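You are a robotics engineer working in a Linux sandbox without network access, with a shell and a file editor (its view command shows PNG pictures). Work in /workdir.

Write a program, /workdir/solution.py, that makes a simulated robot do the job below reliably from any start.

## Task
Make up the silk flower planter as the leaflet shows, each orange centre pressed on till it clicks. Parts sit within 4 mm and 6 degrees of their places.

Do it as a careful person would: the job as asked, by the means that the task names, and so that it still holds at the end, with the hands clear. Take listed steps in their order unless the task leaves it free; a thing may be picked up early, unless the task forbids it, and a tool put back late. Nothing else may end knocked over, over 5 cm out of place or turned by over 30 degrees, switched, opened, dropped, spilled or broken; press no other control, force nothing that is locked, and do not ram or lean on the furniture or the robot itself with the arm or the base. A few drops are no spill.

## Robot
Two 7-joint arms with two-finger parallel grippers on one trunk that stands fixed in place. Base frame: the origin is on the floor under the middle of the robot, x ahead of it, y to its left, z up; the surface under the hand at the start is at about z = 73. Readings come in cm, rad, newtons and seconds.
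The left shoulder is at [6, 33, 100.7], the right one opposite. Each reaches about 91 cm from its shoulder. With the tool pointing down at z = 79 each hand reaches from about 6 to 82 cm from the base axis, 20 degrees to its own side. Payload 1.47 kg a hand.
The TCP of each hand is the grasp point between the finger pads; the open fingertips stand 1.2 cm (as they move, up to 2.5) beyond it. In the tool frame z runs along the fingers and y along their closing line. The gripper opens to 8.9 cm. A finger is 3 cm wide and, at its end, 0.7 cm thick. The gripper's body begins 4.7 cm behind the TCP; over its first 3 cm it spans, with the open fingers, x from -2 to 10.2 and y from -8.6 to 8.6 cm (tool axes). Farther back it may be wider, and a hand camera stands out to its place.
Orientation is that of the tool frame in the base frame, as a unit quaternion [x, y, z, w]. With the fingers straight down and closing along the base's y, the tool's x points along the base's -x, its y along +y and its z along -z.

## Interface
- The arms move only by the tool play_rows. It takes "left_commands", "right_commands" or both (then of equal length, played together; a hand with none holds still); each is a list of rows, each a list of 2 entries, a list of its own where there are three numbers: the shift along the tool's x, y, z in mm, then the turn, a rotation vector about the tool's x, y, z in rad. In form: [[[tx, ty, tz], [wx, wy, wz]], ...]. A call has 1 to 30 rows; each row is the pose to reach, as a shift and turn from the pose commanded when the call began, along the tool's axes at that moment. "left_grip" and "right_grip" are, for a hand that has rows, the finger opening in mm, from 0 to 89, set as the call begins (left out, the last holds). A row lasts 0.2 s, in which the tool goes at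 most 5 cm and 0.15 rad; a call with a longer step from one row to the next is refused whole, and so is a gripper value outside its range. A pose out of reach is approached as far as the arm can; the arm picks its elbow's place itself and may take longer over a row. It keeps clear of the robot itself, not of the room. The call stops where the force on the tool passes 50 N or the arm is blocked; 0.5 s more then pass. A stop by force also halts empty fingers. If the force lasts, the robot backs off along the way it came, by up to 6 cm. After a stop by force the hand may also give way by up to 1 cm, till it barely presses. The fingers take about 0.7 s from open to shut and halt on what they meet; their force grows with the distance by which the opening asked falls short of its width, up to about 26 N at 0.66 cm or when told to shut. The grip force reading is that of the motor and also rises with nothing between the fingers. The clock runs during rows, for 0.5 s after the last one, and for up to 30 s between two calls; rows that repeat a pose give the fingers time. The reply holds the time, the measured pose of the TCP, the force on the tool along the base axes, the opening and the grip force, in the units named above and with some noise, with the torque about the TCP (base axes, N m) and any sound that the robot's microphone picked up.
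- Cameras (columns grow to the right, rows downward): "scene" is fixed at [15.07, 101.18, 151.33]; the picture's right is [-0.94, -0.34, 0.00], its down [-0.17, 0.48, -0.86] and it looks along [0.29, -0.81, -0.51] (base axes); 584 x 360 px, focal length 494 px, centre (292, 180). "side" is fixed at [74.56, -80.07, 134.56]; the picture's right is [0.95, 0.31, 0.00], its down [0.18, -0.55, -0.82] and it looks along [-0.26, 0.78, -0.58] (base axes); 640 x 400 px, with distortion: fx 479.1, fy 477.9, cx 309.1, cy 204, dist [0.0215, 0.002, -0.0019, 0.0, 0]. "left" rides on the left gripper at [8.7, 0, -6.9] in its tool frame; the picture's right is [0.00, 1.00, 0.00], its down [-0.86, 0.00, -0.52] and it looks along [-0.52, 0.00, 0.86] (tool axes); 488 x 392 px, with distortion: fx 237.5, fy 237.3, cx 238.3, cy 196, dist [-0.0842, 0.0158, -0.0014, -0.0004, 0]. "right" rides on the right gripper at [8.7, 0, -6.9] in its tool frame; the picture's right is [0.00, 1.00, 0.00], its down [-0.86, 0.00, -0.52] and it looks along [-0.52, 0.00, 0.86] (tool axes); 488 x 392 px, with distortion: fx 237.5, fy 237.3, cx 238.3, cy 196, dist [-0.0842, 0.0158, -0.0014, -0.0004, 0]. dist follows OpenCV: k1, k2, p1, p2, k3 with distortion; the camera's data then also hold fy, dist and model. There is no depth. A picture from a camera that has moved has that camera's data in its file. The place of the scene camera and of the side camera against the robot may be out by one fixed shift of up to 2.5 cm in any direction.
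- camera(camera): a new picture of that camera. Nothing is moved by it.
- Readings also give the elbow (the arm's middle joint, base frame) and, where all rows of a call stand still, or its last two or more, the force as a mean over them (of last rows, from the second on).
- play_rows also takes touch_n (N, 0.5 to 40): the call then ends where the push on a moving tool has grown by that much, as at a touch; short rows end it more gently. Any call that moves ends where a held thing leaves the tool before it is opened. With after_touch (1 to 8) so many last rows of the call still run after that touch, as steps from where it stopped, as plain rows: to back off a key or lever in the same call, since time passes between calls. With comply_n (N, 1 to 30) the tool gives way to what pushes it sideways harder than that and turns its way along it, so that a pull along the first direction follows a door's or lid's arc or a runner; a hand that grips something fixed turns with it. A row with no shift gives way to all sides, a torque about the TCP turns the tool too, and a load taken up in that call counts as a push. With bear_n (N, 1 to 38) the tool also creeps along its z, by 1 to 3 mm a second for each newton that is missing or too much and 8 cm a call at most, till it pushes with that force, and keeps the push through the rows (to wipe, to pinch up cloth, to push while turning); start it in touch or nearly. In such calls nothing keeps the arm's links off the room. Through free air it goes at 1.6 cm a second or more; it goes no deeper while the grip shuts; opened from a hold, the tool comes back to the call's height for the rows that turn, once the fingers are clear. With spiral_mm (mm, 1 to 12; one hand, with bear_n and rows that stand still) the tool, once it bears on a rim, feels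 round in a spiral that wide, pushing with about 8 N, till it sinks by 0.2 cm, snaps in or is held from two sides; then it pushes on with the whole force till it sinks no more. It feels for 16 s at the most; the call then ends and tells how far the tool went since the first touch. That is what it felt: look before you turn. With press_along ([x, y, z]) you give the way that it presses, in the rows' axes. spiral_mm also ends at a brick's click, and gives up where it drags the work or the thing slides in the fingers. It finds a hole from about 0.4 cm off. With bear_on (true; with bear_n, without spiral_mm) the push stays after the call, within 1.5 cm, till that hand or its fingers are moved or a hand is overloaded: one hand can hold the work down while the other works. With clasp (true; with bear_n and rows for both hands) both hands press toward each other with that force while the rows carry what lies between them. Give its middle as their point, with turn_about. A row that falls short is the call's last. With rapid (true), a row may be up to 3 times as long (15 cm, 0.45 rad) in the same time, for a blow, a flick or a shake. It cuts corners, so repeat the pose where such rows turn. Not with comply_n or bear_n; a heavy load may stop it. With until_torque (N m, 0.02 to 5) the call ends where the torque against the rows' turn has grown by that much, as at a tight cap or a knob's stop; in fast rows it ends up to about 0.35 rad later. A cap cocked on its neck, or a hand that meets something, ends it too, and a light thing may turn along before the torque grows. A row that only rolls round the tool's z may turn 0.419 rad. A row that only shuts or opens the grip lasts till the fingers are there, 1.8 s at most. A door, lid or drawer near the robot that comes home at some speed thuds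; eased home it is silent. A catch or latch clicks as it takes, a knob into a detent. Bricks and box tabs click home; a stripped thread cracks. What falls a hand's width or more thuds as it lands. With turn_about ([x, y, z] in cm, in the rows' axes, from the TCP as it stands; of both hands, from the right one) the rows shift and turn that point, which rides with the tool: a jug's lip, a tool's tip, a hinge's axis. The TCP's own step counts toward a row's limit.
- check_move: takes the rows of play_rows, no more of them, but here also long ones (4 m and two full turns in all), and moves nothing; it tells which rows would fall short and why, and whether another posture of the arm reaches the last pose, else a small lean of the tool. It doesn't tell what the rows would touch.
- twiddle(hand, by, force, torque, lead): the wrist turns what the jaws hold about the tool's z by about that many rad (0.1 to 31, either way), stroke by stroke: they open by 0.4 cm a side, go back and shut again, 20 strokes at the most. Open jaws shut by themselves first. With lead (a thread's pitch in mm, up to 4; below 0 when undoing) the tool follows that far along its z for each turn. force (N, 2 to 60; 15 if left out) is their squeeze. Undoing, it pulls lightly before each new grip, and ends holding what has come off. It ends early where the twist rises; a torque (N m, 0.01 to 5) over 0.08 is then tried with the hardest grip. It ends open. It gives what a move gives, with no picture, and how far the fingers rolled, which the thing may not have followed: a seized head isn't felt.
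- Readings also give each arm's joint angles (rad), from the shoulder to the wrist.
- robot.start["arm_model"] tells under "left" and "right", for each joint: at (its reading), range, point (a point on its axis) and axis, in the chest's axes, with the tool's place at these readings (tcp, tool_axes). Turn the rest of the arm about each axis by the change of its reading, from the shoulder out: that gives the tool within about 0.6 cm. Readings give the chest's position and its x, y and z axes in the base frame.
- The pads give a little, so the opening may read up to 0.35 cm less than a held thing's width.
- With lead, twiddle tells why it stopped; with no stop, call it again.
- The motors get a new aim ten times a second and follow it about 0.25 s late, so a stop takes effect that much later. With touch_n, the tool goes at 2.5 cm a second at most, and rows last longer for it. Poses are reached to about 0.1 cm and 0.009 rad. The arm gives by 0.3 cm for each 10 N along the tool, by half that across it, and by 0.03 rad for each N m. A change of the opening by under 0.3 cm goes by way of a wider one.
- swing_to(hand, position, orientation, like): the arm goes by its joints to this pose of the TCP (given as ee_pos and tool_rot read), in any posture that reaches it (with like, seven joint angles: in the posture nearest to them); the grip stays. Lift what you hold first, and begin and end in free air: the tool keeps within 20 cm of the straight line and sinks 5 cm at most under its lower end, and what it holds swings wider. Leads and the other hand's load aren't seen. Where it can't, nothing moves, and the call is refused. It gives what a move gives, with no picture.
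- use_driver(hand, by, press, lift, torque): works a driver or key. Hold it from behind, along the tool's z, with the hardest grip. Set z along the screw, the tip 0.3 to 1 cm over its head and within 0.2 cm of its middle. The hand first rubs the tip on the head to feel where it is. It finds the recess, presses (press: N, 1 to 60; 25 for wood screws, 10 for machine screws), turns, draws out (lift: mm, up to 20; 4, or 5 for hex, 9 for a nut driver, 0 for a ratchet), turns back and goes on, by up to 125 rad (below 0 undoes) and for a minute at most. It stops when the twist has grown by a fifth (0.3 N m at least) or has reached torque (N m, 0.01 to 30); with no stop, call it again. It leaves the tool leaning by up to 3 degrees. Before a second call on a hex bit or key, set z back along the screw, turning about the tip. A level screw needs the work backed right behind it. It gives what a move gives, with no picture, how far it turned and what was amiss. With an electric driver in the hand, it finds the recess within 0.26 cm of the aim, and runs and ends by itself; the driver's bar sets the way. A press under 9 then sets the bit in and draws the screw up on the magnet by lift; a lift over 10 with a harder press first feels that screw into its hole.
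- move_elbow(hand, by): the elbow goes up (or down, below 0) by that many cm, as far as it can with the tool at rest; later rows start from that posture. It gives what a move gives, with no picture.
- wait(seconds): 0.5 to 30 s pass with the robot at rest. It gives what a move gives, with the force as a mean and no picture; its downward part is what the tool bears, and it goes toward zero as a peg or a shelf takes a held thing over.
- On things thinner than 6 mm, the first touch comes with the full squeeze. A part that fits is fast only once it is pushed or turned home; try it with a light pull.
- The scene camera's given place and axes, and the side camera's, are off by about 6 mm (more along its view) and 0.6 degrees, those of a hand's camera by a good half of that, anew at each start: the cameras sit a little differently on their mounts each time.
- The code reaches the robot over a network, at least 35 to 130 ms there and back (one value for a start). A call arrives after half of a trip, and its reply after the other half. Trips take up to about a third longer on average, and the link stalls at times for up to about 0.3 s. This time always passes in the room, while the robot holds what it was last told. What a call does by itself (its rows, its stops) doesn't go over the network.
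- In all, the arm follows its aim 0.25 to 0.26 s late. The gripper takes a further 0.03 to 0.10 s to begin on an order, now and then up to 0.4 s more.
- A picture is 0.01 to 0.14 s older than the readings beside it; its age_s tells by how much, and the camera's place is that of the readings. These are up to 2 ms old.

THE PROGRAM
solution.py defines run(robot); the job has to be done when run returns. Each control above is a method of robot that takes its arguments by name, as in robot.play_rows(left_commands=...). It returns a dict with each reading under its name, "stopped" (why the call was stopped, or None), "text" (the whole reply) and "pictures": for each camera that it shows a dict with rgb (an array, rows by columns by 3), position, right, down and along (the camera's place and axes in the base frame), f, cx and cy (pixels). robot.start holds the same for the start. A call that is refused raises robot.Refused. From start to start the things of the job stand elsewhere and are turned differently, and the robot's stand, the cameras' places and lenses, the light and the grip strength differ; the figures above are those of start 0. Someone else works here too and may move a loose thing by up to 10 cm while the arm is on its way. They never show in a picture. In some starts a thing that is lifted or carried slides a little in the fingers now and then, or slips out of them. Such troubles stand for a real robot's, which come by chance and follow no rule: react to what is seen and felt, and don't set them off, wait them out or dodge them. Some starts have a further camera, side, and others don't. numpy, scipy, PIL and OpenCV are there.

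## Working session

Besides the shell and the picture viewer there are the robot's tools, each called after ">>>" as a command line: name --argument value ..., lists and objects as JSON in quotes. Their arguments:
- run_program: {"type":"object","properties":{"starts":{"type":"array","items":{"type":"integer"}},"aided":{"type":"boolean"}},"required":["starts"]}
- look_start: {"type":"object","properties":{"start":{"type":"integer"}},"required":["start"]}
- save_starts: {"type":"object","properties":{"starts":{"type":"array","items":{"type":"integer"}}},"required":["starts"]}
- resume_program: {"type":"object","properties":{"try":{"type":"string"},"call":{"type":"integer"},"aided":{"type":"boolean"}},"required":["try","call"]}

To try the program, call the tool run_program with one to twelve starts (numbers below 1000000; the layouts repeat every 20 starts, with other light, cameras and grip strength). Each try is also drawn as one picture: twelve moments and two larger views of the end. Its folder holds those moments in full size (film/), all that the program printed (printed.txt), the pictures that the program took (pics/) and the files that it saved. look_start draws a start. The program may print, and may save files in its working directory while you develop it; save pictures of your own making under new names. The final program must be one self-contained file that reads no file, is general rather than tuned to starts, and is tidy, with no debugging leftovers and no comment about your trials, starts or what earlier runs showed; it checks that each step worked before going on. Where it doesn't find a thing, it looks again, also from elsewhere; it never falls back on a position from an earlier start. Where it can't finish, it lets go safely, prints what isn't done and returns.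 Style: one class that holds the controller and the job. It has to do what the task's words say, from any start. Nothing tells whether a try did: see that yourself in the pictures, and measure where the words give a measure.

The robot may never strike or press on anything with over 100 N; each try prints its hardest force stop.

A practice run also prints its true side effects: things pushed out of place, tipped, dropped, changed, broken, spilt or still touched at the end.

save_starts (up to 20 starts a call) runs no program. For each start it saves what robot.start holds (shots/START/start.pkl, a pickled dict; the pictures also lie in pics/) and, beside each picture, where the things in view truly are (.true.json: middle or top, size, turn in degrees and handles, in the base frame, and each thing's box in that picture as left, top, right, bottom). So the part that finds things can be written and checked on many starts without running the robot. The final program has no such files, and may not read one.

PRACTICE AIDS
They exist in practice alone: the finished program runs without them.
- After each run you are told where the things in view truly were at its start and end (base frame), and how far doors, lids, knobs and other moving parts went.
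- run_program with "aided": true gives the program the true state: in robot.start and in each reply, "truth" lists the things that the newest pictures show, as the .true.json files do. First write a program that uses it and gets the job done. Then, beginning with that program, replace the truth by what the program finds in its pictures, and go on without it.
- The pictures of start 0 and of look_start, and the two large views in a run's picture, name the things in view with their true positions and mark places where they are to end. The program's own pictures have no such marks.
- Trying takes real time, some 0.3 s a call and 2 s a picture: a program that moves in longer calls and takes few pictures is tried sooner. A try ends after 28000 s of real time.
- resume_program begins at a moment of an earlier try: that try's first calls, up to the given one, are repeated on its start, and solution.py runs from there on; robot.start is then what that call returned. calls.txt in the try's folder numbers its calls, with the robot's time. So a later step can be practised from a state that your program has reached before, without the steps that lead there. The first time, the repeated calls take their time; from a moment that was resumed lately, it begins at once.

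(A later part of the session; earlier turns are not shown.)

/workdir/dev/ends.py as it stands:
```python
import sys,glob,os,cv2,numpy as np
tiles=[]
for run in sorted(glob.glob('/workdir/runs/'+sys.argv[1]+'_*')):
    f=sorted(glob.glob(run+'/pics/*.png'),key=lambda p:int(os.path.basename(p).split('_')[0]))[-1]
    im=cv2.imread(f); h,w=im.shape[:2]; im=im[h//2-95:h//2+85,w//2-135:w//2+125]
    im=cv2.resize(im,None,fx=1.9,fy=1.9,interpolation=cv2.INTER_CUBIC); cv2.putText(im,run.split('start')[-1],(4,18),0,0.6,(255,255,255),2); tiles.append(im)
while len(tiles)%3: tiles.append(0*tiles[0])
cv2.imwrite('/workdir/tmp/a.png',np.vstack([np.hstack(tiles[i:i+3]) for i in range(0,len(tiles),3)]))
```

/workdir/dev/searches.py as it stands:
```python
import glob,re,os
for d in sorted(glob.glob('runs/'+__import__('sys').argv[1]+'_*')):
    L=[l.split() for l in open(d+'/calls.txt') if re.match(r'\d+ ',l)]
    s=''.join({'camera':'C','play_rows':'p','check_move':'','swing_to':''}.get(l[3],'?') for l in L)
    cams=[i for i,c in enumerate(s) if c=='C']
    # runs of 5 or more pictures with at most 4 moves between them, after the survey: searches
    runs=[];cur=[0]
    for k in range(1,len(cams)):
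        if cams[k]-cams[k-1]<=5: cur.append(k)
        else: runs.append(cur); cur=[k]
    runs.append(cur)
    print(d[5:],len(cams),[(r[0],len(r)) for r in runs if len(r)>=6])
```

>>> run_program --starts '[3309,3330,3341,3363,3384,3408,3434,3457,3478,3499,3506,3533]' --aided false

```text
start 3309: the program ran to its end; ended at 941 s after 597 calls; force stops 0; side effects: none; picture: runs/045_start3309/film.png
truly, at the start (base frame, cm): flower planter middle [59.3, -1.0, 75.4], turned -90.0 degrees; flower stem middle [47.4, 19.1, 80.0], turned -63.0 degrees; leaf pair middle [48.6, 2.7, 73.7], turned -31.0 degrees; flower calyx middle [52.2, 29.8, 73.5], turned 138.0 degrees; large pink petal cup middle [72.8, -28.8, 74.0], turned -180.0 degrees; small pink petal cup middle [65.2, -30.5, 74.0], turned 125.0 degrees; flower stem middle [50.8, 20.9, 80.0], turned -63.0 degrees; leaf pair middle [81.4, 25.2, 73.7], turned 8.0 degrees; flower calyx middle [60.7, 17.9, 73.5], turned -48.0 degrees; large yellow petal cup middle [47.9, -13.2, 74.0], turned -148.0 degrees; small yellow petal cup middle [52.1, -22.5, 74.0], turned 123.0 degrees; flower stem middle [54.1, 22.6, 80.0], turned -63.0 degrees; leaf pair middle [60.4, 31.4, 73.7], turned 10.0 degrees; flower calyx middle [35.4, 18.7, 73.5], turned -170.0 degrees; large purple petal cup middle [66.1, -18.7, 74.0], turned -97.0 degrees; small purple petal cup middle [42.5, -23.5, 74.0], turned -98.0 degrees
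truly, at the end (base frame, cm): flower planter middle [59.3, -1.0, 75.4], turned -90.0 degrees; flower stem middle [60.1, -1.1, 81.0], turned -102.0 degrees; leaf pair middle [60.1, -1.0, 80.8], turned -92.0 degrees; flower calyx middle [60.0, -1.1, 84.6], turned 79.0 degrees; large pink petal cup middle [60.1, 7.8, 86.1], turned 111.0 degrees; small pink petal cup middle [60.1, 7.8, 86.9], turned 129.0 degrees; flower stem middle [60.1, -9.8, 81.0], turned -101.0 degrees; leaf pair middle [60.1, 7.8, 80.8], turned -88.0 degrees; flower calyx middle [60.1, 7.7, 84.6], turned -78.0 degrees; large yellow petal cup middle [60.0, -1.0, 86.1], turned -168.0 degrees; small yellow petal cup middle [60.0, -1.0, 86.9], turned 125.0 degrees; flower stem middle [60.1, 7.8, 81.0], turned -64.0 degrees; leaf pair middle [60.1, -9.8, 80.8], turned -89.0 degrees; flower calyx middle [60.1, -9.8, 84.6], turned -169.0 degrees; large purple petal cup middle [60.0, -9.8, 86.1], turned -96.0 degrees; small purple petal cup middle [60.1, -9.8, 86.9], turned -96.0 degrees
The planter is made up.

start 3330: the program ran to its end; ended at 863 s after 531 calls; force stops 0; side effects: none; picture: runs/045_start3330/film.png
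truly, at the start (base frame, cm): flower planter middle [59.4, -8.8, 75.4], turned -91.0 degrees; flower stem middle [57.4, 9.0, 80.0], turned -90.0 degrees; leaf pair middle [46.3, 18.1, 73.7], turned 108.0 degrees; flower calyx middle [37.8, 18.1, 73.5], turned 73.0 degrees; large pink petal cup middle [64.6, -29.2, 74.0], turned -150.0 degrees; small pink petal cup middle [37.8, -36.2, 74.0], turned -112.0 degrees; flower stem middle [61.2, 9.0, 80.0], turned -90.0 degrees; leaf pair middle [56.0, 16.6, 73.7], turned 10.0 degrees; flower calyx middle [38.9, 10.5, 73.5], turned 134.0 degrees; large yellow petal cup middle [80.6, -33.2, 74.0], turned 59.0 degrees; small yellow petal cup middle [48.6, -4.9, 74.0], turned 89.0 degrees; flower stem middle [65.0, 9.0, 80.0], turned -90.0 degrees; leaf pair middle [76.4, 20.4, 73.7], turned -2.0 degrees; flower calyx middle [48.9, -17.2, 73.5], turned -83.0 degrees; large purple petal cup middle [47.2, -25.2, 74.0], turned 98.0 degrees; small purple petal cup middle [56.3, -26.2, 74.0], turned 30.0 degrees
truly, at the end (base frame, cm): flower planter middle [59.4, -8.8, 75.4], turned -91.0 degrees; flower stem middle [60.2, -8.8, 81.0], turned -99.0 degrees; leaf pair middle [60.2, -8.8, 80.8], turned 88.0 degrees; flower calyx middle [60.4, 0.0, 84.6], turned 73.0 degrees; large pink petal cup middle [60.4, 0.0, 86.1], turned 180.0 degrees; small pink petal cup middle [60.4, -0.1, 86.9], turned -101.0 degrees; flower stem middle [60.1, -17.6, 81.0], turned -109.0 degrees; leaf pair middle [60.0, -17.6, 80.8], turned -91.0 degrees; flower calyx middle [60.2, -8.9, 84.6], turned 139.0 degrees; large yellow petal cup middle [60.2, -8.9, 86.1], turned -21.0 degrees; small yellow petal cup middle [60.2, -8.9, 86.9], turned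 93.0 degrees; flower stem middle [60.4, 0.0, 81.0], turned -79.0 degrees; leaf pair middle [60.5, 0.0, 80.8], turned 89.0 degrees; flower calyx middle [60.1, -17.6, 84.6], turned -90.0 degrees; large purple petal cup middle [60.0, -17.6, 86.1], turned 68.0 degrees; small purple petal cup middle [60.1, -17.6, 86.9], turned 82.0 degrees
The planter is made up.

start 3341: the program ran to its end; ended at 906 s after 594 calls; force stops 0; side effects: none; picture: runs/045_start3341/film.png
truly, at the start (base frame, cm): flower planter middle [68.0, -5.0, 75.4], turned -96.0 degrees; flower stem middle [67.4, 14.7, 80.0], turned -100.0 degrees; leaf pair middle [79.4, 23.3, 73.7], turned 166.0 degrees; flower calyx middle [55.7, -8.3, 73.5], turned 115.0 degrees; large pink petal cup middle [68.1, -26.9, 74.0], turned -98.0 degrees; small pink petal cup middle [77.0, -23.3, 74.0], turned -162.0 degrees; flower stem middle [71.2, 14.0, 80.0], turned -100.0 degrees; leaf pair middle [67.0, 24.1, 73.7], turned -142.0 degrees; flower calyx middle [46.8, -19.8, 73.5], turned 118.0 degrees; large yellow petal cup middle [60.0, -33.4, 74.0], turned -88.0 degrees; small yellow petal cup middle [56.9, -18.3, 74.0], turned 21.0 degrees; flower stem middle [74.9, 13.4, 80.0], turned -100.0 degrees; leaf pair middle [49.5, 23.3, 73.7], turned -122.0 degrees; flower calyx middle [57.3, 27.7, 73.5], turned -129.0 degrees; large purple petal cup middle [81.1, -38.1, 74.0], turned 12.0 degrees; small purple petal cup middle [47.4, -30.9, 74.0], turned 65.0 degrees
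truly, at the end (base frame, cm): flower planter middle [68.0, -5.0, 75.4], turned -96.0 degrees; flower stem middle [67.8, -13.8, 81.0], turned -130.0 degrees; leaf pair middle [67.8, -13.8, 80.8], turned -96.0 degrees; flower calyx middle [68.8, -5.1, 84.6], turned 144.0 degrees; large pink petal cup middle [69.7, 3.7, 86.1], turned 161.0 degrees; small pink petal cup middle [69.8, 3.7, 86.9], turned -156.0 degrees; flower stem middle [68.8, -5.0, 81.0], turned -109.0 degrees; leaf pair middle [68.8, -5.0, 80.8], turned 84.0 degrees; flower calyx middle [69.7, 3.7, 84.6], turned 130.0 degrees; large yellow petal cup middle [68.8, -5.0, 86.1], turned -127.0 degrees; small yellow petal cup middle [68.8, -5.0, 86.9], turned 18.0 degrees; flower stem middle [69.7, 3.7, 81.0], turned -113.0 degrees; leaf pair middle [69.8, 3.7, 80.8], turned -98.0 degrees; flower calyx middle [67.9, -13.9, 84.6], turned 161.0 degrees; large purple petal cup middle [67.8, -13.9, 86.1], turned 11.0 degrees; small purple petal cup middle [67.8, -13.8, 86.9], turned 65.0 degrees
The planter is made up.

start 3363: the program ran to its end; ended at 1012 s after 622 calls; force stops 0; side effects: none; picture: runs/045_start3363/film.png
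truly, at the start (base frame, cm): flower planter middle [55.2, 9.6, 75.4], turned -88.0 degrees; flower stem middle [46.4, 30.9, 80.0], turned -97.0 degrees; leaf pair middle [48.4, 40.1, 73.7], turned -114.0 degrees; flower calyx middle [40.1, 20.7, 73.5], turned 124.0 degrees; large pink petal cup middle [45.3, -19.7, 74.0], turned -45.0 degrees; small pink petal cup middle [33.7, 7.8, 74.0], turned 5.0 degrees; flower stem middle [50.1, 30.5, 80.0], turned -97.0 degrees; leaf pair middle [37.6, 40.7, 73.7], turned 59.0 degrees; flower calyx middle [46.2, 3.7, 73.5], turned -154.0 degrees; large yellow petal cup middle [37.1, -1.0, 74.0], turned -47.0 degrees; small yellow petal cup middle [39.9, 8.6, 74.0], turned 79.0 degrees; flower stem middle [53.9, 30.0, 80.0], turned -97.0 degrees; leaf pair middle [41.7, 15.0, 73.7], turned -180.0 degrees; flower calyx middle [64.0, 12.8, 73.5], turned -126.0 degrees; large purple petal cup middle [55.7, -18.4, 74.0], turned -161.0 degrees; small purple petal cup middle [33.5, -15.0, 74.0], turned -157.0 degrees
truly, at the end (base frame, cm): flower planter middle [55.2, 9.6, 75.4], turned -88.0 degrees; flower stem middle [55.7, 18.4, 81.0], turned -87.0 degrees; leaf pair middle [55.8, 18.5, 80.8], turned 92.0 degrees; flower calyx middle [55.7, 18.4, 84.6], turned 125.0 degrees; large pink petal cup middle [55.7, 18.4, 86.1], turned -66.0 degrees; small pink petal cup middle [55.7, 18.4, 86.9], turned -6.0 degrees; flower stem middle [56.0, 9.7, 81.0], turned -87.0 degrees; leaf pair middle [56.4, 0.8, 80.8], turned 92.0 degrees; flower calyx middle [56.4, 0.8, 84.6], turned -142.0 degrees; large yellow petal cup middle [56.0, 9.7, 86.1], turned -77.0 degrees; small yellow petal cup middle [56.0, 9.6, 86.9], turned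 82.0 degrees; flower stem middle [56.4, 0.8, 81.0], turned -95.0 degrees; leaf pair middle [56.0, 9.7, 80.8], turned -89.0 degrees; flower calyx middle [56.1, 9.7, 84.6], turned -116.0 degrees; large purple petal cup middle [56.3, 0.8, 86.1], turned -161.0 degrees; small purple petal cup middle [56.4, 0.9, 86.9], turned -92.0 degrees
The planter is made up.

start 3384: the program ran to its end; ended at 979 s after 685 calls; force stops 0; side effects: none; picture: runs/045_start3384/film.png
truly, at the start (base frame, cm): flower planter middle [67.8, 2.5, 75.4], turned -91.0 degrees; flower stem middle [62.4, 19.0, 80.0], turned -90.0 degrees; leaf pair middle [61.7, 28.9, 73.7], turned -111.0 degrees; flower calyx middle [55.2, 26.8, 73.5], turned 85.0 degrees; large pink petal cup middle [44.9, -29.5, 74.0], turned -113.0 degrees; small pink petal cup middle [53.0, -4.5, 74.0], turned 38.0 degrees; flower stem middle [66.2, 19.0, 80.0], turned -90.0 degrees; leaf pair middle [79.7, 29.8, 73.7], turned 121.0 degrees; flower calyx middle [48.8, 32.7, 73.5], turned 33.0 degrees; large yellow petal cup middle [43.2, -1.3, 74.0], turned -48.0 degrees; small yellow petal cup middle [53.6, -31.0, 74.0], turned 11.0 degrees; flower stem middle [70.0, 19.0, 80.0], turned -90.0 degrees; leaf pair middle [70.7, 29.3, 73.7], turned -80.0 degrees; flower calyx middle [53.0, 13.8, 73.5], turned -158.0 degrees; large purple petal cup middle [57.8, -21.5, 74.0], turned 179.0 degrees; small purple petal cup middle [57.1, -14.1, 74.0], turned -48.0 degrees
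truly, at the end (base frame, cm): flower planter middle [67.8, 2.5, 75.4], turned -91.0 degrees; flower stem middle [68.4, -6.3, 81.0], turned -111.0 degrees; leaf pair middle [68.8, 11.2, 80.8], turned -91.0 degrees; flower calyx middle [68.6, 2.5, 84.6], turned 36.0 degrees; large pink petal cup middle [68.8, 11.3, 86.1], turned -84.0 degrees; small pink petal cup middle [68.7, 11.3, 86.9], turned 42.0 degrees; flower stem middle [68.6, 2.5, 81.0], turned -89.0 degrees; leaf pair middle [68.6, 2.4, 80.8], turned 88.0 degrees; flower calyx middle [68.8, 11.3, 84.6], turned 34.0 degrees; large yellow petal cup middle [68.6, 2.5, 86.1], turned 34.0 degrees; small yellow petal cup middle [68.6, 2.5, 86.9], turned 63.0 degrees; flower stem middle [68.8, 11.2, 81.0], turned -88.0 degrees; leaf pair middle [68.3, -6.3, 80.8], turned 86.0 degrees; flower calyx middle [68.3, -6.3, 84.6], turned -179.0 degrees; large purple petal cup middle [68.4, -6.3, 86.1], turned 179.0 degrees; small purple petal cup middle [68.3, -6.3, 86.9], turned -46.0 degrees
The planter is made up.

start 3408: the program ran to its end; ended at 1037 s after 670 calls; force stops 0; side effects: none; picture: runs/045_start3408/film.png
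truly, at the start (base frame, cm): flower planter middle [65.1, -10.0, 75.4], turned -92.0 degrees; flower stem middle [63.5, 8.6, 80.0], turned -97.0 degrees; leaf pair middle [75.5, 19.7, 73.7], turned 170.0 degrees; flower calyx middle [39.4, -17.6, 73.5], turned -145.0 degrees; large pink petal cup middle [72.3, -39.7, 74.0], turned -1.0 degrees; small pink petal cup middle [45.0, -37.3, 74.0], turned -97.0 degrees; flower stem middle [67.2, 8.1, 80.0], turned -97.0 degrees; leaf pair middle [46.3, 22.6, 73.7], turned -16.0 degrees; flower calyx middle [42.0, -7.9, 73.5], turned 137.0 degrees; large yellow petal cup middle [62.5, -29.9, 74.0], turned -66.0 degrees; small yellow petal cup middle [52.6, -17.2, 74.0], turned 25.0 degrees; flower stem middle [71.0, 7.6, 80.0], turned -97.0 degrees; leaf pair middle [51.9, -3.9, 73.7], turned 123.0 degrees; flower calyx middle [44.3, 0.3, 73.5], turned 61.0 degrees; large purple petal cup middle [72.1, -30.2, 74.0], turned 132.0 degrees; small purple petal cup middle [50.2, -29.7, 74.0], turned -6.0 degrees
truly, at the end (base frame, cm): flower planter middle [65.1, -10.0, 75.4], turned -92.0 degrees; flower stem middle [66.2, -1.3, 81.0], turned -107.0 degrees; leaf pair middle [66.2, -1.2, 80.8], turned 88.0 degrees; flower calyx middle [65.9, -10.0, 84.6], turned -144.0 degrees; large pink petal cup middle [66.1, -1.2, 86.1], turned -22.0 degrees; small pink petal cup middle [66.2, -1.2, 86.9], turned -88.0 degrees; flower stem middle [65.9, -10.1, 81.0], turned -97.0 degrees; leaf pair middle [65.5, -18.9, 80.8], turned -92.0 degrees; flower calyx middle [66.1, -1.3, 84.6], turned 138.0 degrees; large yellow petal cup middle [65.9, -10.0, 86.1], turned -46.0 degrees; small yellow petal cup middle [65.8, -10.1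, 86.9], turned 24.0 degrees; flower stem middle [65.5, -18.9, 81.0], turned -97.0 degrees; leaf pair middle [65.9, -10.1, 80.8], turned 88.0 degrees; flower calyx middle [65.5, -18.8, 84.6], turned 60.0 degrees; large purple petal cup middle [65.5, -18.9, 86.1], turned 132.0 degrees; small purple petal cup middle [65.5, -18.9, 86.9], turned -3.0 degrees
The planter is made up.

start 3434: the program ran to its end; ended at 913 s after 538 calls; force stops 0; side effects: none; picture: runs/045_start3434/film.png
truly, at the start (base frame, cm): flower planter middle [54.3, -2.3, 75.4], turned 98.0 degrees; flower stem middle [46.0, 18.9, 80.0], turned -101.0 degrees; leaf pair middle [31.0, 26.7, 73.7], turned 94.0 degrees; flower calyx middle [30.0, 17.5, 73.5], turned -61.0 degrees; large pink petal cup middle [28.7, -28.9, 74.0], turned -66.0 degrees; small pink petal cup middle [48.0, -26.3, 74.0], turned 143.0 degrees; flower stem middle [49.8, 18.2, 80.0], turned -101.0 degrees; leaf pair middle [51.3, 29.1, 73.7], turned -78.0 degrees; flower calyx middle [29.1, -0.4, 73.5], turned 16.0 degrees; large yellow petal cup middle [26.2, -9.3, 74.0], turned -152.0 degrees; small yellow petal cup middle [36.8, -18.2, 74.0], turned -33.0 degrees; flower stem middle [53.5, 17.5, 80.0], turned -101.0 degrees; leaf pair middle [40.1, 31.2, 73.7], turned 20.0 degrees; flower calyx middle [33.0, 11.2, 73.5], turned 14.0 degrees; large purple petal cup middle [38.5, -5.7, 74.0], turned 103.0 degrees; small purple petal cup middle [59.1, -33.0, 74.0], turned -50.0 degrees
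truly, at the end (base frame, cm): flower planter middle [54.3, -2.3, 75.4], turned 98.0 degrees; flower stem middle [54.7, -11.2, 81.0], turned -100.0 degrees; leaf pair middle [53.6, -2.5, 80.8], turned -82.0 degrees; flower calyx middle [54.7, -11.2, 84.6], turned -59.0 degrees; large pink petal cup middle [54.7, -11.2, 86.1], turned -66.0 degrees; small pink petal cup middle [54.7, -11.2, 86.9], turned 138.0 degrees; flower stem middle [53.5, -2.5, 81.0], turned -100.0 degrees; leaf pair middle [54.7, -11.2, 80.8], turned -82.0 degrees; flower calyx middle [53.5, -2.5, 84.6], turned 14.0 degrees; large yellow petal cup middle [53.5, -2.5, 86.1], turned -172.0 degrees; small yellow petal cup middle [53.5, -2.5, 86.9], turned -37.0 degrees; flower stem middle [52.4, 6.2, 81.0], turned -110.0 degrees; leaf pair middle [52.4, 6.3, 80.8], turned -82.0 degrees; flower calyx middle [52.4, 6.3, 84.6], turned 14.0 degrees; large purple petal cup middle [52.3, 6.2, 86.1], turned 83.0 degrees; small purple petal cup middle [52.3, 6.3, 86.9], turned -45.0 degrees
The planter is made up.

start 3457: the program ran to its end; ended at 867 s after 565 calls; force stops 0; side effects: none; picture: runs/045_start3457/film.png
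truly, at the start (base frame, cm): flower planter middle [56.9, 1.1, 75.4], turned -99.0 degrees; flower stem middle [51.8, 19.6, 80.0], turned -83.0 degrees; leaf pair middle [35.8, 21.1, 73.7], turned -123.0 degrees; flower calyx middle [34.9, 6.1, 73.5], turned 44.0 degrees; large pink petal cup middle [36.5, -31.5, 74.0], turned -6.0 degrees; small pink petal cup middle [48.8, -29.2, 74.0], turned 30.0 degrees; flower stem middle [55.6, 20.1, 80.0], turned -83.0 degrees; leaf pair middle [48.0, 29.3, 73.7], turned 11.0 degrees; flower calyx middle [66.9, 10.1, 73.5], turned 57.0 degrees; large yellow petal cup middle [51.4, -20.6, 74.0], turned 177.0 degrees; small yellow petal cup middle [57.2, -32.2, 74.0], turned -99.0 degrees; flower stem middle [59.3, 20.6, 80.0], turned -83.0 degrees; leaf pair middle [74.6, 33.5, 73.7], turned 154.0 degrees; flower calyx middle [40.1, -5.1, 73.5], turned -29.0 degrees; large purple petal cup middle [43.7, 2.5, 74.0], turned 79.0 degrees; small purple petal cup middle [63.2, -24.7, 74.0], turned -147.0 degrees
truly, at the end (base frame, cm): flower planter middle [56.9, 1.1, 75.4], turned -99.0 degrees; flower stem middle [59.1, 9.7, 81.0], turned -83.0 degrees; leaf pair middle [56.4, -7.7, 80.8], turned -100.0 degrees; flower calyx middle [59.1, 9.7, 84.6], turned 44.0 degrees; large pink petal cup middle [59.1, 9.7, 86.1], turned 44.0 degrees; small pink petal cup middle [59.1, 9.6, 86.9], turned 51.0 degrees; flower stem middle [57.7, 0.9, 81.0], turned -83.0 degrees; leaf pair middle [57.8, 1.0, 80.8], turned 80.0 degrees; flower calyx middle [57.8, 1.0, 84.6], turned 79.0 degrees; large yellow petal cup middle [57.7, 1.0, 86.1], turned 116.0 degrees; small yellow petal cup middle [57.7, 1.0, 86.9], turned -46.0 degrees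; flower stem middle [56.4, -7.8, 81.0], turned -82.0 degrees; leaf pair middle [59.1, 9.7, 80.8], turned 81.0 degrees; flower calyx middle [56.3, -7.7, 84.6], turned -40.0 degrees; large purple petal cup middle [56.3, -7.7, 86.1], turned 58.0 degrees; small purple petal cup middle [56.3, -7.8, 86.9], turned -146.0 degrees
The planter is made up.

start 3478: the program ran to its end; ended at 816 s after 503 calls; force stops 0; side effects: none; picture: runs/045_start3478/film.png
truly, at the start (base frame, cm): flower planter middle [63.8, -7.9, 75.4], turned -90.0 degrees; flower stem middle [59.1, 8.9, 80.0], turned -88.0 degrees; leaf pair middle [57.5, 19.6, 73.7], turned -60.0 degrees; flower calyx middle [85.3, 17.2, 73.5], turned 106.0 degrees; large pink petal cup middle [60.6, -28.6, 74.0], turned -1.0 degrees; small pink petal cup middle [49.5, -12.3, 74.0], turned 180.0 degrees; flower stem middle [62.9, 9.0, 80.0], turned -88.0 degrees; leaf pair middle [52.5, -5.2, 73.7], turned 143.0 degrees; flower calyx middle [41.6, 15.3, 73.5], turned -67.0 degrees; large yellow petal cup middle [36.9, -33.4, 74.0], turned -165.0 degrees; small yellow petal cup middle [39.2, -3.9, 74.0], turned -128.0 degrees; flower stem middle [66.7, 9.1, 80.0], turned -88.0 degrees; leaf pair middle [68.3, 14.5, 73.7], turned -2.0 degrees; flower calyx middle [36.7, -15.6, 73.5], turned -107.0 degrees; large purple petal cup middle [49.3, -33.9, 74.0], turned -84.0 degrees; small purple petal cup middle [64.4, -36.3, 74.0], turned -39.0 degrees
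truly, at the end (base frame, cm): flower planter middle [63.8, -7.9, 75.4], turned -90.0 degrees; flower stem middle [64.6, 0.9, 81.0], turned -110.0 degrees; leaf pair middle [64.5, -16.7, 80.8], turned -91.0 degrees; large pink petal cup middle [64.6, 0.8, 86.1], turned 40.0 degrees; small pink petal cup middle [64.6, 0.9, 86.9], turned 177.0 degrees; flower stem middle [64.6, -7.9, 81.0], turned -90.0 degrees; leaf pair middle [64.6, -7.9, 80.8], turned 90.0 degrees; flower calyx middle [64.6, -7.9, 84.6], turned -67.0 degrees; large yellow petal cup middle [64.5, -7.9, 86.1], turned 165.0 degrees; small yellow petal cup middle [64.5, -7.9, 86.9], turned -133.0 degrees; flower stem middle [64.5, -16.7, 81.0], turned -9.0 degrees; leaf pair middle [64.7, 0.8, 80.8], turned -90.0 degrees; flower calyx middle [64.7, 0.8, 84.6], turned -107.0 degrees; large purple petal cup middle [64.5, -16.7, 86.1], turned -115.0 degrees; small purple petal cup middle [64.5, -16.7, 86.9], turned -43.0 degrees; bow pick middle [61.2, -12.3, 77.5], turned 90.0 degrees
The planter is made up.

start 3499: the program ran to its end; ended at 801 s after 550 calls; force stops 0; side effects: none; picture: runs/045_start3499/film.png
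truly, at the start (base frame, cm): flower planter middle [59.5, 2.3, 75.4], turned -90.0 degrees; flower stem middle [57.4, 19.0, 80.0], turned -90.0 degrees; leaf pair middle [74.5, 29.7, 73.7], turned -133.0 degrees; flower calyx middle [68.7, 12.5, 73.5], turned -13.0 degrees; large pink petal cup middle [55.4, -19.9, 74.0], turned -96.0 degrees; small pink petal cup middle [50.0, -6.1, 74.0], turned 81.0 degrees; flower stem middle [61.2, 19.0, 80.0], turned -90.0 degrees; leaf pair middle [42.1, 32.8, 73.7], turned -16.0 degrees; flower calyx middle [35.6, 18.7, 73.5], turned -33.0 degrees; large yellow petal cup middle [44.9, -19.4, 74.0], turned -107.0 degrees; small yellow petal cup middle [49.1, 0.9, 74.0], turned 113.0 degrees; flower stem middle [65.0, 19.0, 80.0], turned -90.0 degrees; leaf pair middle [67.1, 29.0, 73.7], turned -80.0 degrees; flower calyx middle [46.5, 25.0, 73.5], turned -24.0 degrees; large purple petal cup middle [41.3, -9.5, 74.0], turned 82.0 degrees; small purple petal cup middle [72.2, -31.8, 74.0], turned 52.0 degrees
truly, at the end (base frame, cm): flower planter middle [59.5, 2.3, 75.4], turned -90.0 degrees; flower stem middle [60.2, 11.1, 81.0], turned -81.0 degrees; leaf pair middle [60.3, 2.3, 80.8], turned -88.0 degrees; flower calyx middle [60.3, 11.1, 84.6], turned 4.0 degrees; large pink petal cup middle [60.2, 11.1, 86.1], turned -66.0 degrees; small pink petal cup middle [60.2, 11.1, 86.9], turned 87.0 degrees; flower stem middle [60.2, 2.3, 81.0], turned -109.0 degrees; leaf pair middle [60.3, 11.1, 80.8], turned -90.0 degrees; flower calyx middle [60.2, 2.3, 84.6], turned -34.0 degrees; large yellow petal cup middle [60.3, 2.3, 86.1], turned -77.0 degrees; small yellow petal cup middle [60.3, 2.3, 86.9], turned 113.0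 degrees; flower stem middle [60.3, -6.5, 81.0], turned -52.0 degrees; leaf pair middle [60.3, -6.5, 80.8], turned -89.0 degrees; flower calyx middle [60.3, -6.5, 84.6], turned -52.0 degrees; large purple petal cup middle [60.4, -6.5, 86.1], turned 112.0 degrees; small purple petal cup middle [60.3, -6.4, 86.9], turned 87.0 degrees
The planter is made up.

start 3506: the program ran to its end; ended at 908 s after 577 calls; force stops 0; side effects: none; picture: runs/045_start3506/film.png
truly, at the start (base frame, cm): flower planter middle [54.3, 4.0, 75.4], turned -90.0 degrees; flower stem middle [51.0, 23.5, 80.0], turned -72.0 degrees; leaf pair middle [40.8, 11.4, 73.7], turned -179.0 degrees; flower calyx middle [40.3, 31.1, 73.5], turned 168.0 degrees; large pink petal cup middle [41.5, -2.2, 74.0], turned 160.0 degrees; small pink petal cup middle [62.9, -15.2, 74.0], turned 11.0 degrees; flower stem middle [54.6, 24.7, 80.0], turned -72.0 degrees; leaf pair middle [64.7, 25.5, 73.7], turned -89.0 degrees; flower calyx middle [32.7, 37.5, 73.5], turned 18.0 degrees; large yellow petal cup middle [51.9, -22.3, 74.0], turned 172.0 degrees; small yellow petal cup middle [34.0, 22.5, 74.0], turned -36.0 degrees; flower stem middle [58.2, 25.9, 80.0], turned -72.0 degrees; leaf pair middle [55.4, 35.1, 73.7], turned -18.0 degrees; flower calyx middle [41.4, 6.2, 73.5], turned 60.0 degrees; large purple petal cup middle [63.5, -4.4, 74.0], turned 0.0 degrees; small purple petal cup middle [30.8, 4.0, 74.0], turned -31.0 degrees
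truly, at the end (base frame, cm): flower planter middle [54.3, 4.0, 75.4], turned -90.0 degrees; flower stem middle [55.1, 12.8, 81.0], turned -67.0 degrees; leaf pair middle [55.1, 3.9, 80.8], turned -90.0 degrees; flower calyx middle [55.2, 12.7, 84.6], turned 170.0 degrees; large pink petal cup middle [55.1, 12.7, 86.1], turned 140.0 degrees; small pink petal cup middle [55.2, 12.8, 86.9], turned 4.0 degrees; flower stem middle [55.1, 3.9, 81.0], turned -70.0 degrees; leaf pair middle [55.2, 12.8, 80.8], turned -90.0 degrees; flower calyx middle [55.1, -4.9, 84.6], turned -21.0 degrees; large yellow petal cup middle [55.1, 3.9, 86.1], turned 173.0 degrees; small yellow petal cup middle [55.1, 3.9, 86.9], turned -38.0 degrees; flower stem middle [55.1, -4.9, 81.0], turned -71.0 degrees; leaf pair middle [55.0, -4.8, 80.8], turned -90.0 degrees; flower calyx middle [55.1, 4.0, 84.6], turned 31.0 degrees; large purple petal cup middle [55.1, -4.9, 86.1], turned -39.0 degrees; small purple petal cup middle [55.1, -4.9, 86.9], turned -32.0 degrees
The planter is made up.

start 3533: the program ran to its end; ended at 905 s after 561 calls; force stops 0; side effects: none; picture: runs/045_start3533/film.png
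truly, at the start (base frame, cm): flower planter middle [53.1, 7.1, 75.4], turned -100.0 degrees; flower stem middle [47.4, 24.0, 80.0], turned -90.0 degrees; leaf pair middle [42.9, 32.5, 73.7], turned -101.0 degrees; flower calyx middle [24.9, 12.4, 73.5], turned -147.0 degrees; large pink petal cup middle [32.1, -7.2, 74.0], turned -76.0 degrees; small pink petal cup middle [35.5, 1.6, 74.0], turned -152.0 degrees; flower stem middle [51.2, 24.0, 80.0], turned -90.0 degrees; leaf pair middle [54.0, 31.4, 73.7], turned 175.0 degrees; flower calyx middle [34.0, 21.0, 73.5], turned -47.0 degrees; large yellow petal cup middle [40.9, 16.8, 74.0], turned -1.0 degrees; small yellow petal cup middle [26.1, 0.9, 74.0], turned -80.0 degrees; flower stem middle [55.0, 24.0, 80.0], turned -90.0 degrees; leaf pair middle [70.5, 29.9, 73.7], turned 139.0 degrees; flower calyx middle [32.5, 34.4, 73.5], turned 65.0 degrees; large purple petal cup middle [54.4, -12.8, 74.0], turned 69.0 degrees; small purple petal cup middle [28.1, -21.5, 74.0], turned 102.0 degrees
truly, at the end (base frame, cm): flower planter middle [53.1, 7.1, 75.4], turned -100.0 degrees; flower stem middle [53.9, 7.0, 81.0], turned -79.0 degrees; leaf pair middle [53.9, 7.0, 80.8], turned -100.0 degrees; large pink petal cup middle [55.4, 15.6, 86.1], turned -66.0 degrees; small pink petal cup middle [55.5, 15.6, 86.9], turned -151.0 degrees; flower stem middle [52.4, -1.7, 81.0], turned -87.0 degrees; leaf pair middle [52.4, -1.8, 80.8], turned 81.0 degrees; flower calyx middle [55.4, 15.6, 84.6], turned -26.0 degrees; large yellow petal cup middle [53.9, 7.0, 86.1], turned -10.0 degrees; small yellow petal cup middle [53.9, 6.9, 86.9], turned -81.0 degrees; flower stem middle [55.5, 15.6, 81.0], turned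 -82.0 degrees; leaf pair middle [55.5, 15.7, 80.8], turned 80.0 degrees; flower calyx middle [53.9, 7.0, 84.6], turned 26.0 degrees; large purple petal cup middle [52.4, -1.8, 86.1], turned 90.0 degrees; small purple petal cup middle [52.4, -1.7, 86.9], turned 99.0 degrees; bow pick middle [49.8, 3.2, 77.5], turned 80.0 degrees
The planter is made up.
```

```bash
cd /workdir && python dev/searches.py 045 && python dev/ends.py 045
```

```text
045_start3309 93 [(0, 27)]
045_start3330 97 [(0, 28), (45, 8)]
045_start3341 105 [(0, 28), (50, 10)]
045_start3363 108 [(0, 27), (71, 11), (82, 9)]
045_start3384 122 [(0, 51), (74, 10)]
045_start3408 128 [(0, 52), (107, 9), (117, 10)]
045_start3434 91 [(0, 28)]
045_start3457 99 [(0, 27), (60, 11)]
045_start3478 92 [(0, 29)]
045_start3499 91 [(0, 27)]
045_start3506 95 [(0, 27)]
045_start3533 89 [(0, 27)]
```

View /workdir/tmp/a.png

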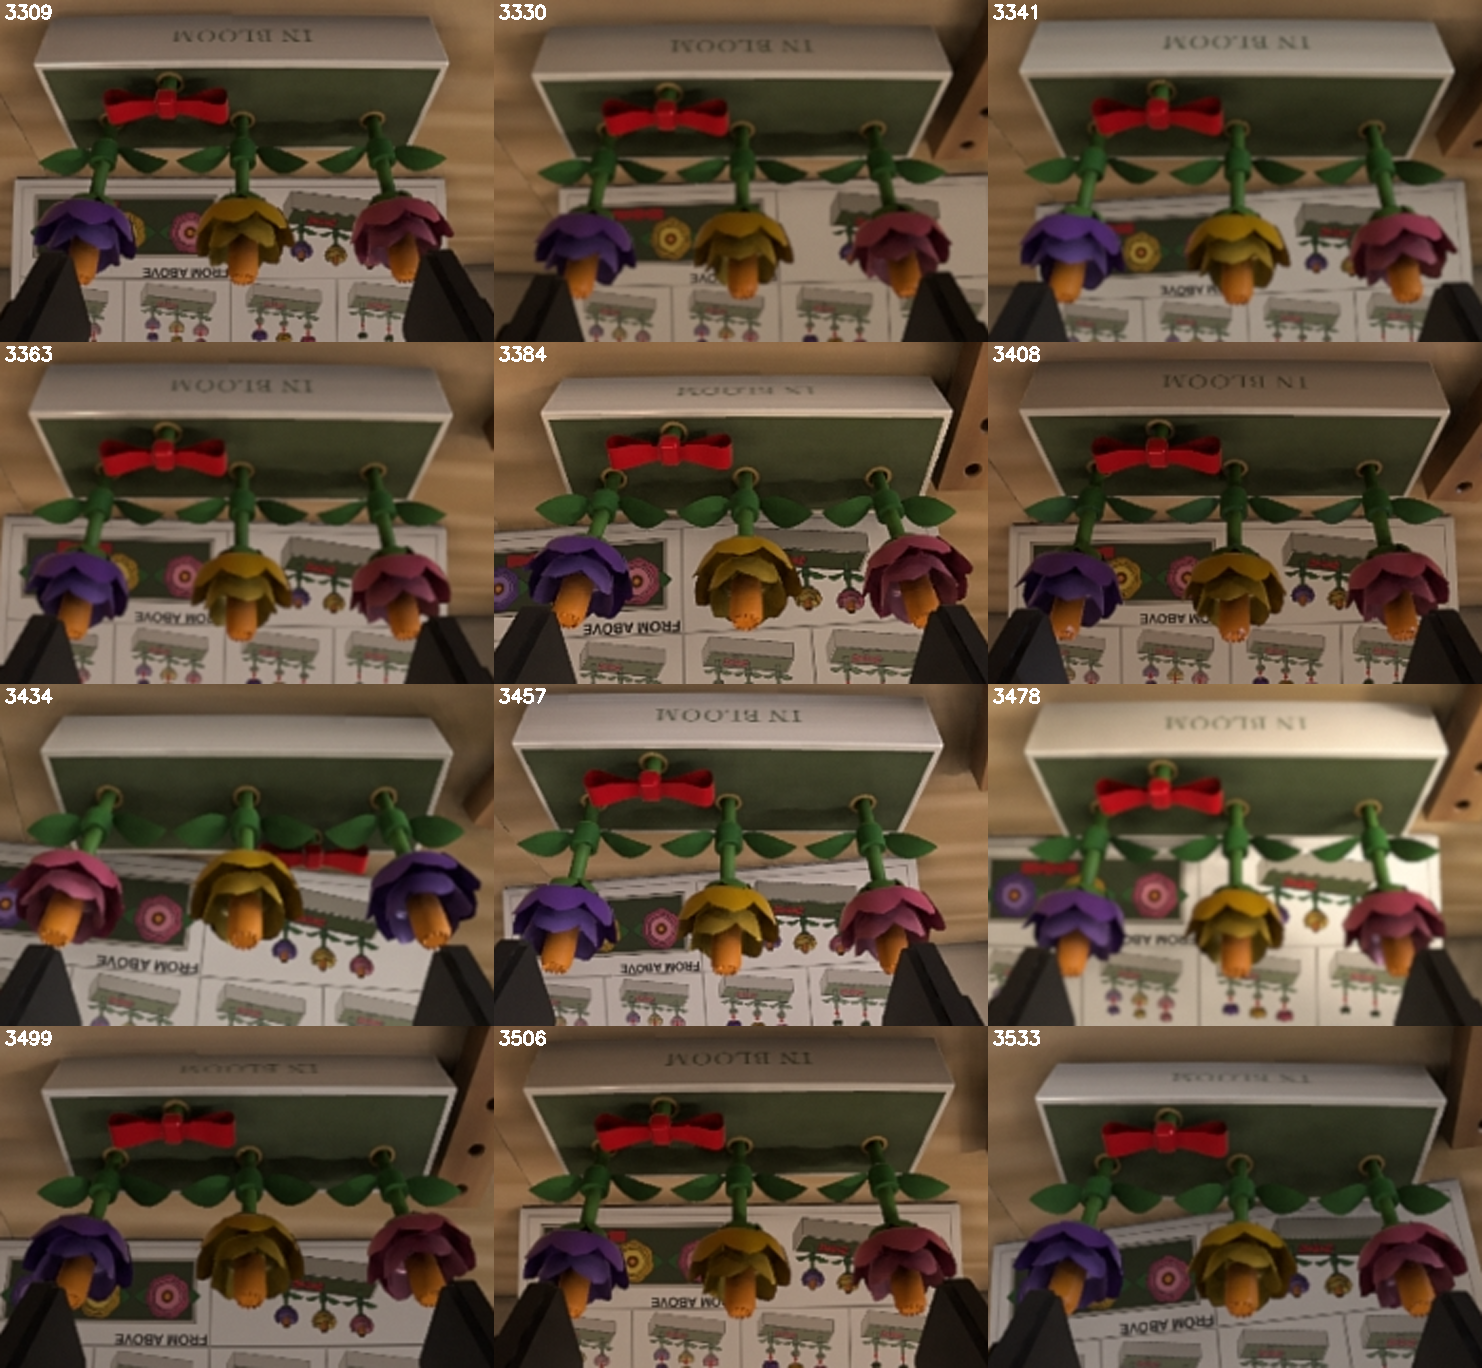

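```bash
cd /workdir && cat > tmp/u2.py <<'EOF'
import glob,cv2,numpy as np
E=[('041_start3053',48),('041_start3171',42),('041_start3236',68),('045_start3330',45),('045_start3341',50),('045_start3363',71),('045_start3363',81),('045_start3384',74),('045_start3408',106),('045_start3408',117),('045_start3457',60)]
rows=[]
for run,k in E:
    fs=[f for f in sorted(glob.glob(f'/workdir/runs/{run}/pics/*.png')) if not f.split('/')[-1].startswith('000')]
    row=[]
    for f in fs[k-1:k+10]:
        im=cv2.resize(cv2.imread(f)[50:290,120:360],(142,142),interpolation=cv2.INTER_AREA); cv2.putText(im,run[-4:]+' '+f.split('/')[-1][:5],(2,11),0,0.38,(255,255,255)); row.append(im)
    rows.append(np.hstack(row))
cv2.imwrite('/workdir/tmp/a.png',np.vstack(rows))
EOF
python tmp/u2.py
```

```text
(no output)
```

View /workdir/tmp/a.png

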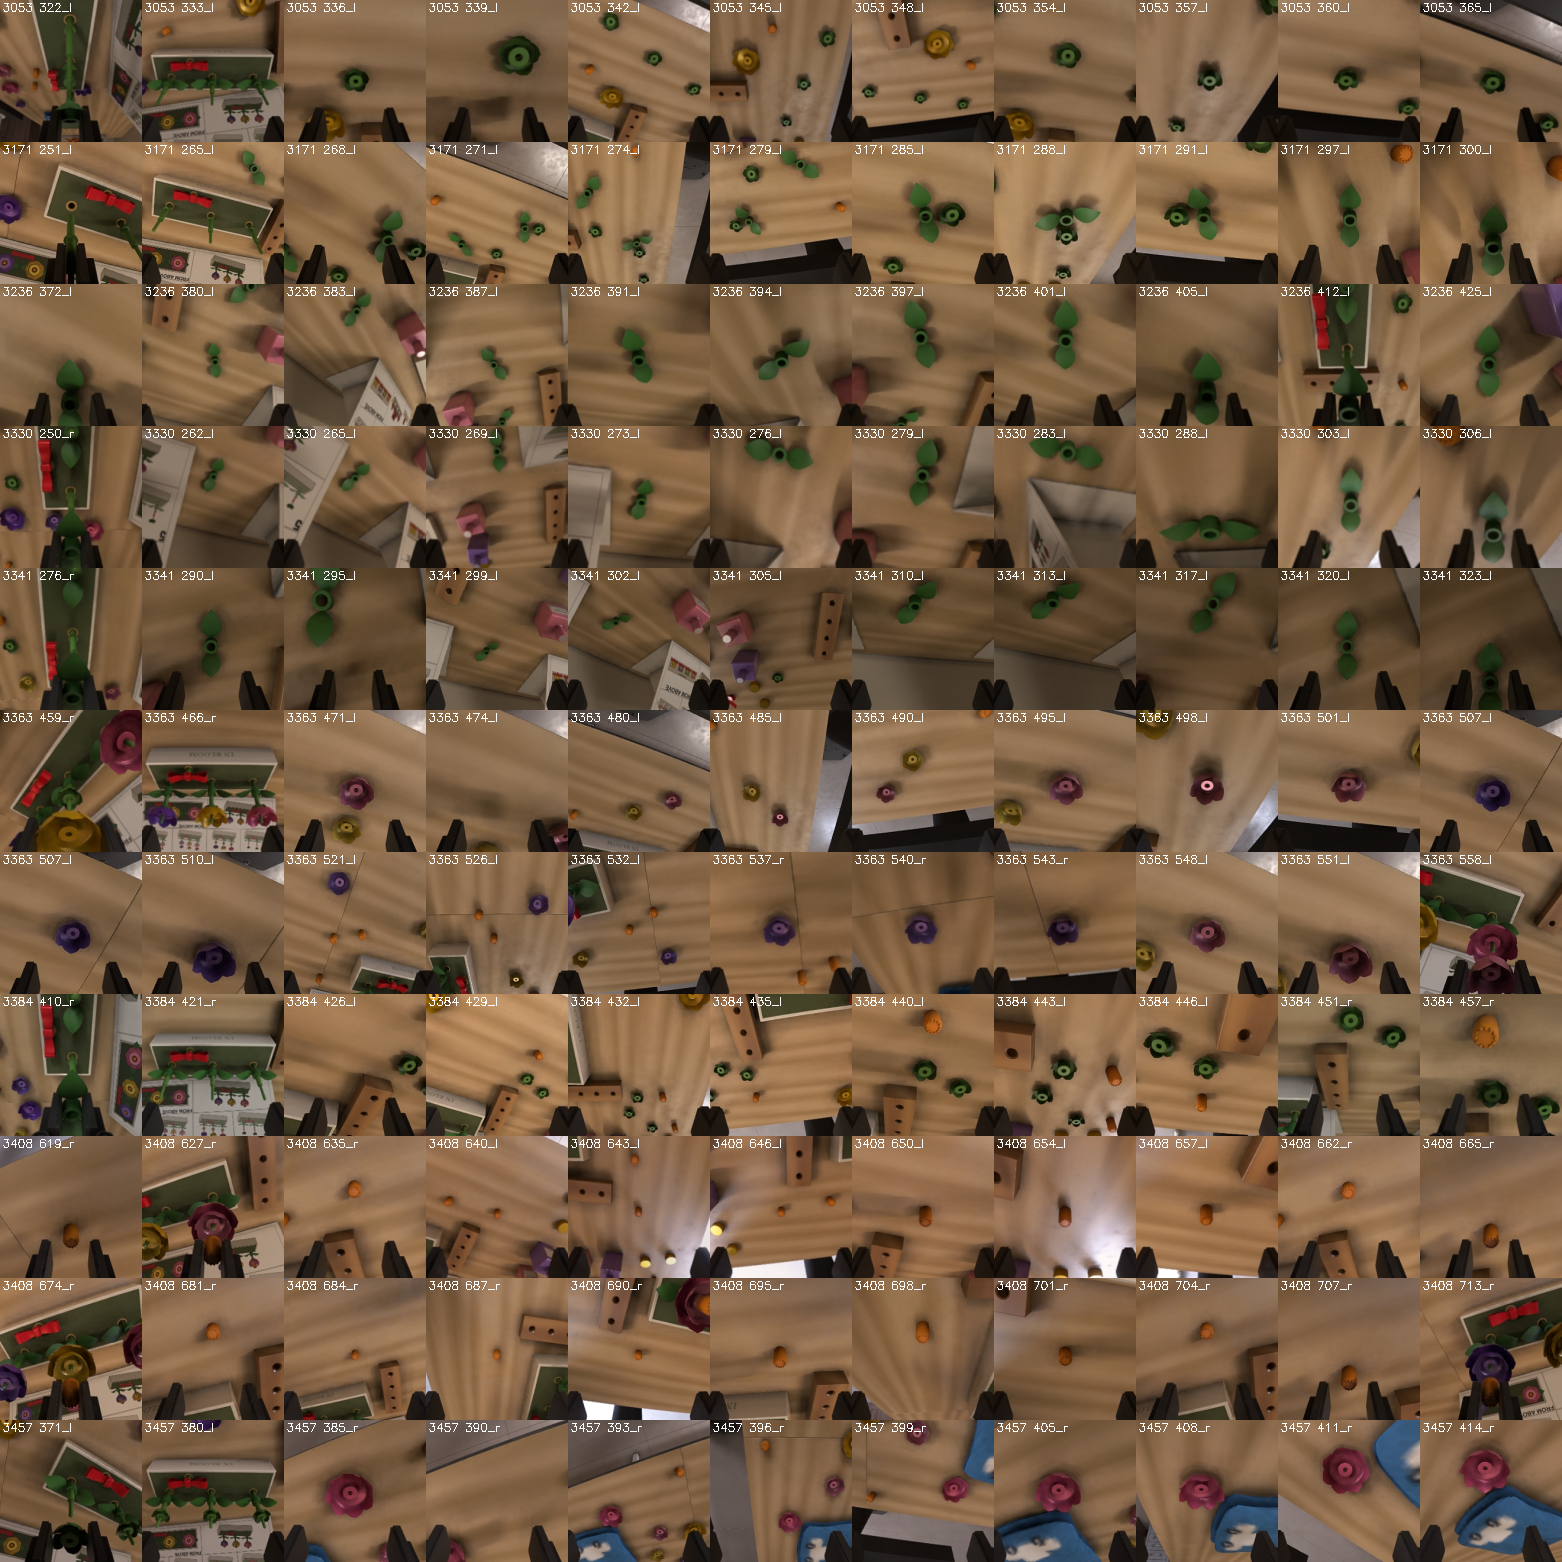

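```bash
cd /workdir && python - <<'EOF'
import glob,re
for run,pic in (('041_start3236',372),('045_start3363',510),('041_start3009',573),('041_start3009',624),('041_start3030',334),('045_start3363',551)):
    nums=[int(f.split('/')[-1][:3]) for f in sorted(glob.glob(f'runs/{run}/pics/*.png')) if not f.split('/')[-1].startswith('000')]
    L=[l.split() for l in open(f'runs/{run}/calls.txt') if re.match(r'\d+ ',l)]
    C=[i for i,l in enumerate(L) if l[3]=='camera']; k=nums.index(pic)
    print(run,pic,[(L[i][3][:5],round(float(L[i][1])-float(L[i-1][1]),1)) for i in range(C[k]+1,C[k+1]+1)])
EOF
cmp solution.py runs/045_start3533/solution.py && cmp solution.py tmp/final_v9.py && echo "solution.py is the tested final build"; python dev/lint.py; grep -nE "^(import|from|class|def run)" solution.py; grep -ciE "start [0-9]|trial run|earlier run|debug|truth" solution.py
```

```text
041_start3236 372 [('play_', 2.0), ('play_', 1.6), ('play_', 1.4), ('play_', 1.6), ('check', 0.2), ('play_', 4.6), ('play_', 2.3), ('camer', 0.0)]
045_start3363 510 [('play_', 2.0), ('play_', 1.4), ('play_', 1.8), ('check', 0.2), ('play_', 2.1), ('play_', 1.2), ('check', 0.2), ('play_', 4.4), ('check', 0.3), ('play_', 4.4), ('camer', 0.1)]
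041_start3009 573 [('play_', 2.0), ('play_', 1.6), ('play_', 1.9), ('check', 0.1), ('play_', 2.1), ('play_', 1.1), ('check', 0.2), ('play_', 1.4), ('camer', 0.1)]
041_start3009 624 [('play_', 2.1), ('play_', 1.4), ('play_', 1.8), ('check', 0.1), ('play_', 2.0), ('play_', 1.2), ('check', 0.2), ('play_', 1.6), ('camer', 0.3)]
041_start3030 334 [('play_', 2.1), ('play_', 1.4), ('play_', 2.3), ('check', 1.8), ('play_', 2.5), ('play_', 1.2), ('check', 0.2), ('play_', 4.0), ('swing', 3.8), ('check', 0.3), ('play_', 3.6), ('camer', 0.1)]
045_start3363 551 [('play_', 2.1), ('play_', 1.4), ('play_', 1.8), ('check', 0.2), ('play_', 3.0), ('camer', 0.1)]
solution.py is the tested final build
undefined self. set() unused methods set()
undefined names set() unused set()
long lines []
7:from collections import Counter
8:from itertools import product
9:from types import SimpleNamespace as Record
11:import cv2
12:import numpy as np
13:from scipy import ndimage
14:from scipy.optimize import least_squares, minimize
15:from scipy.spatial.transform import Rotation
187:class PlanterMaker:
1688:def run(robot):
0
```

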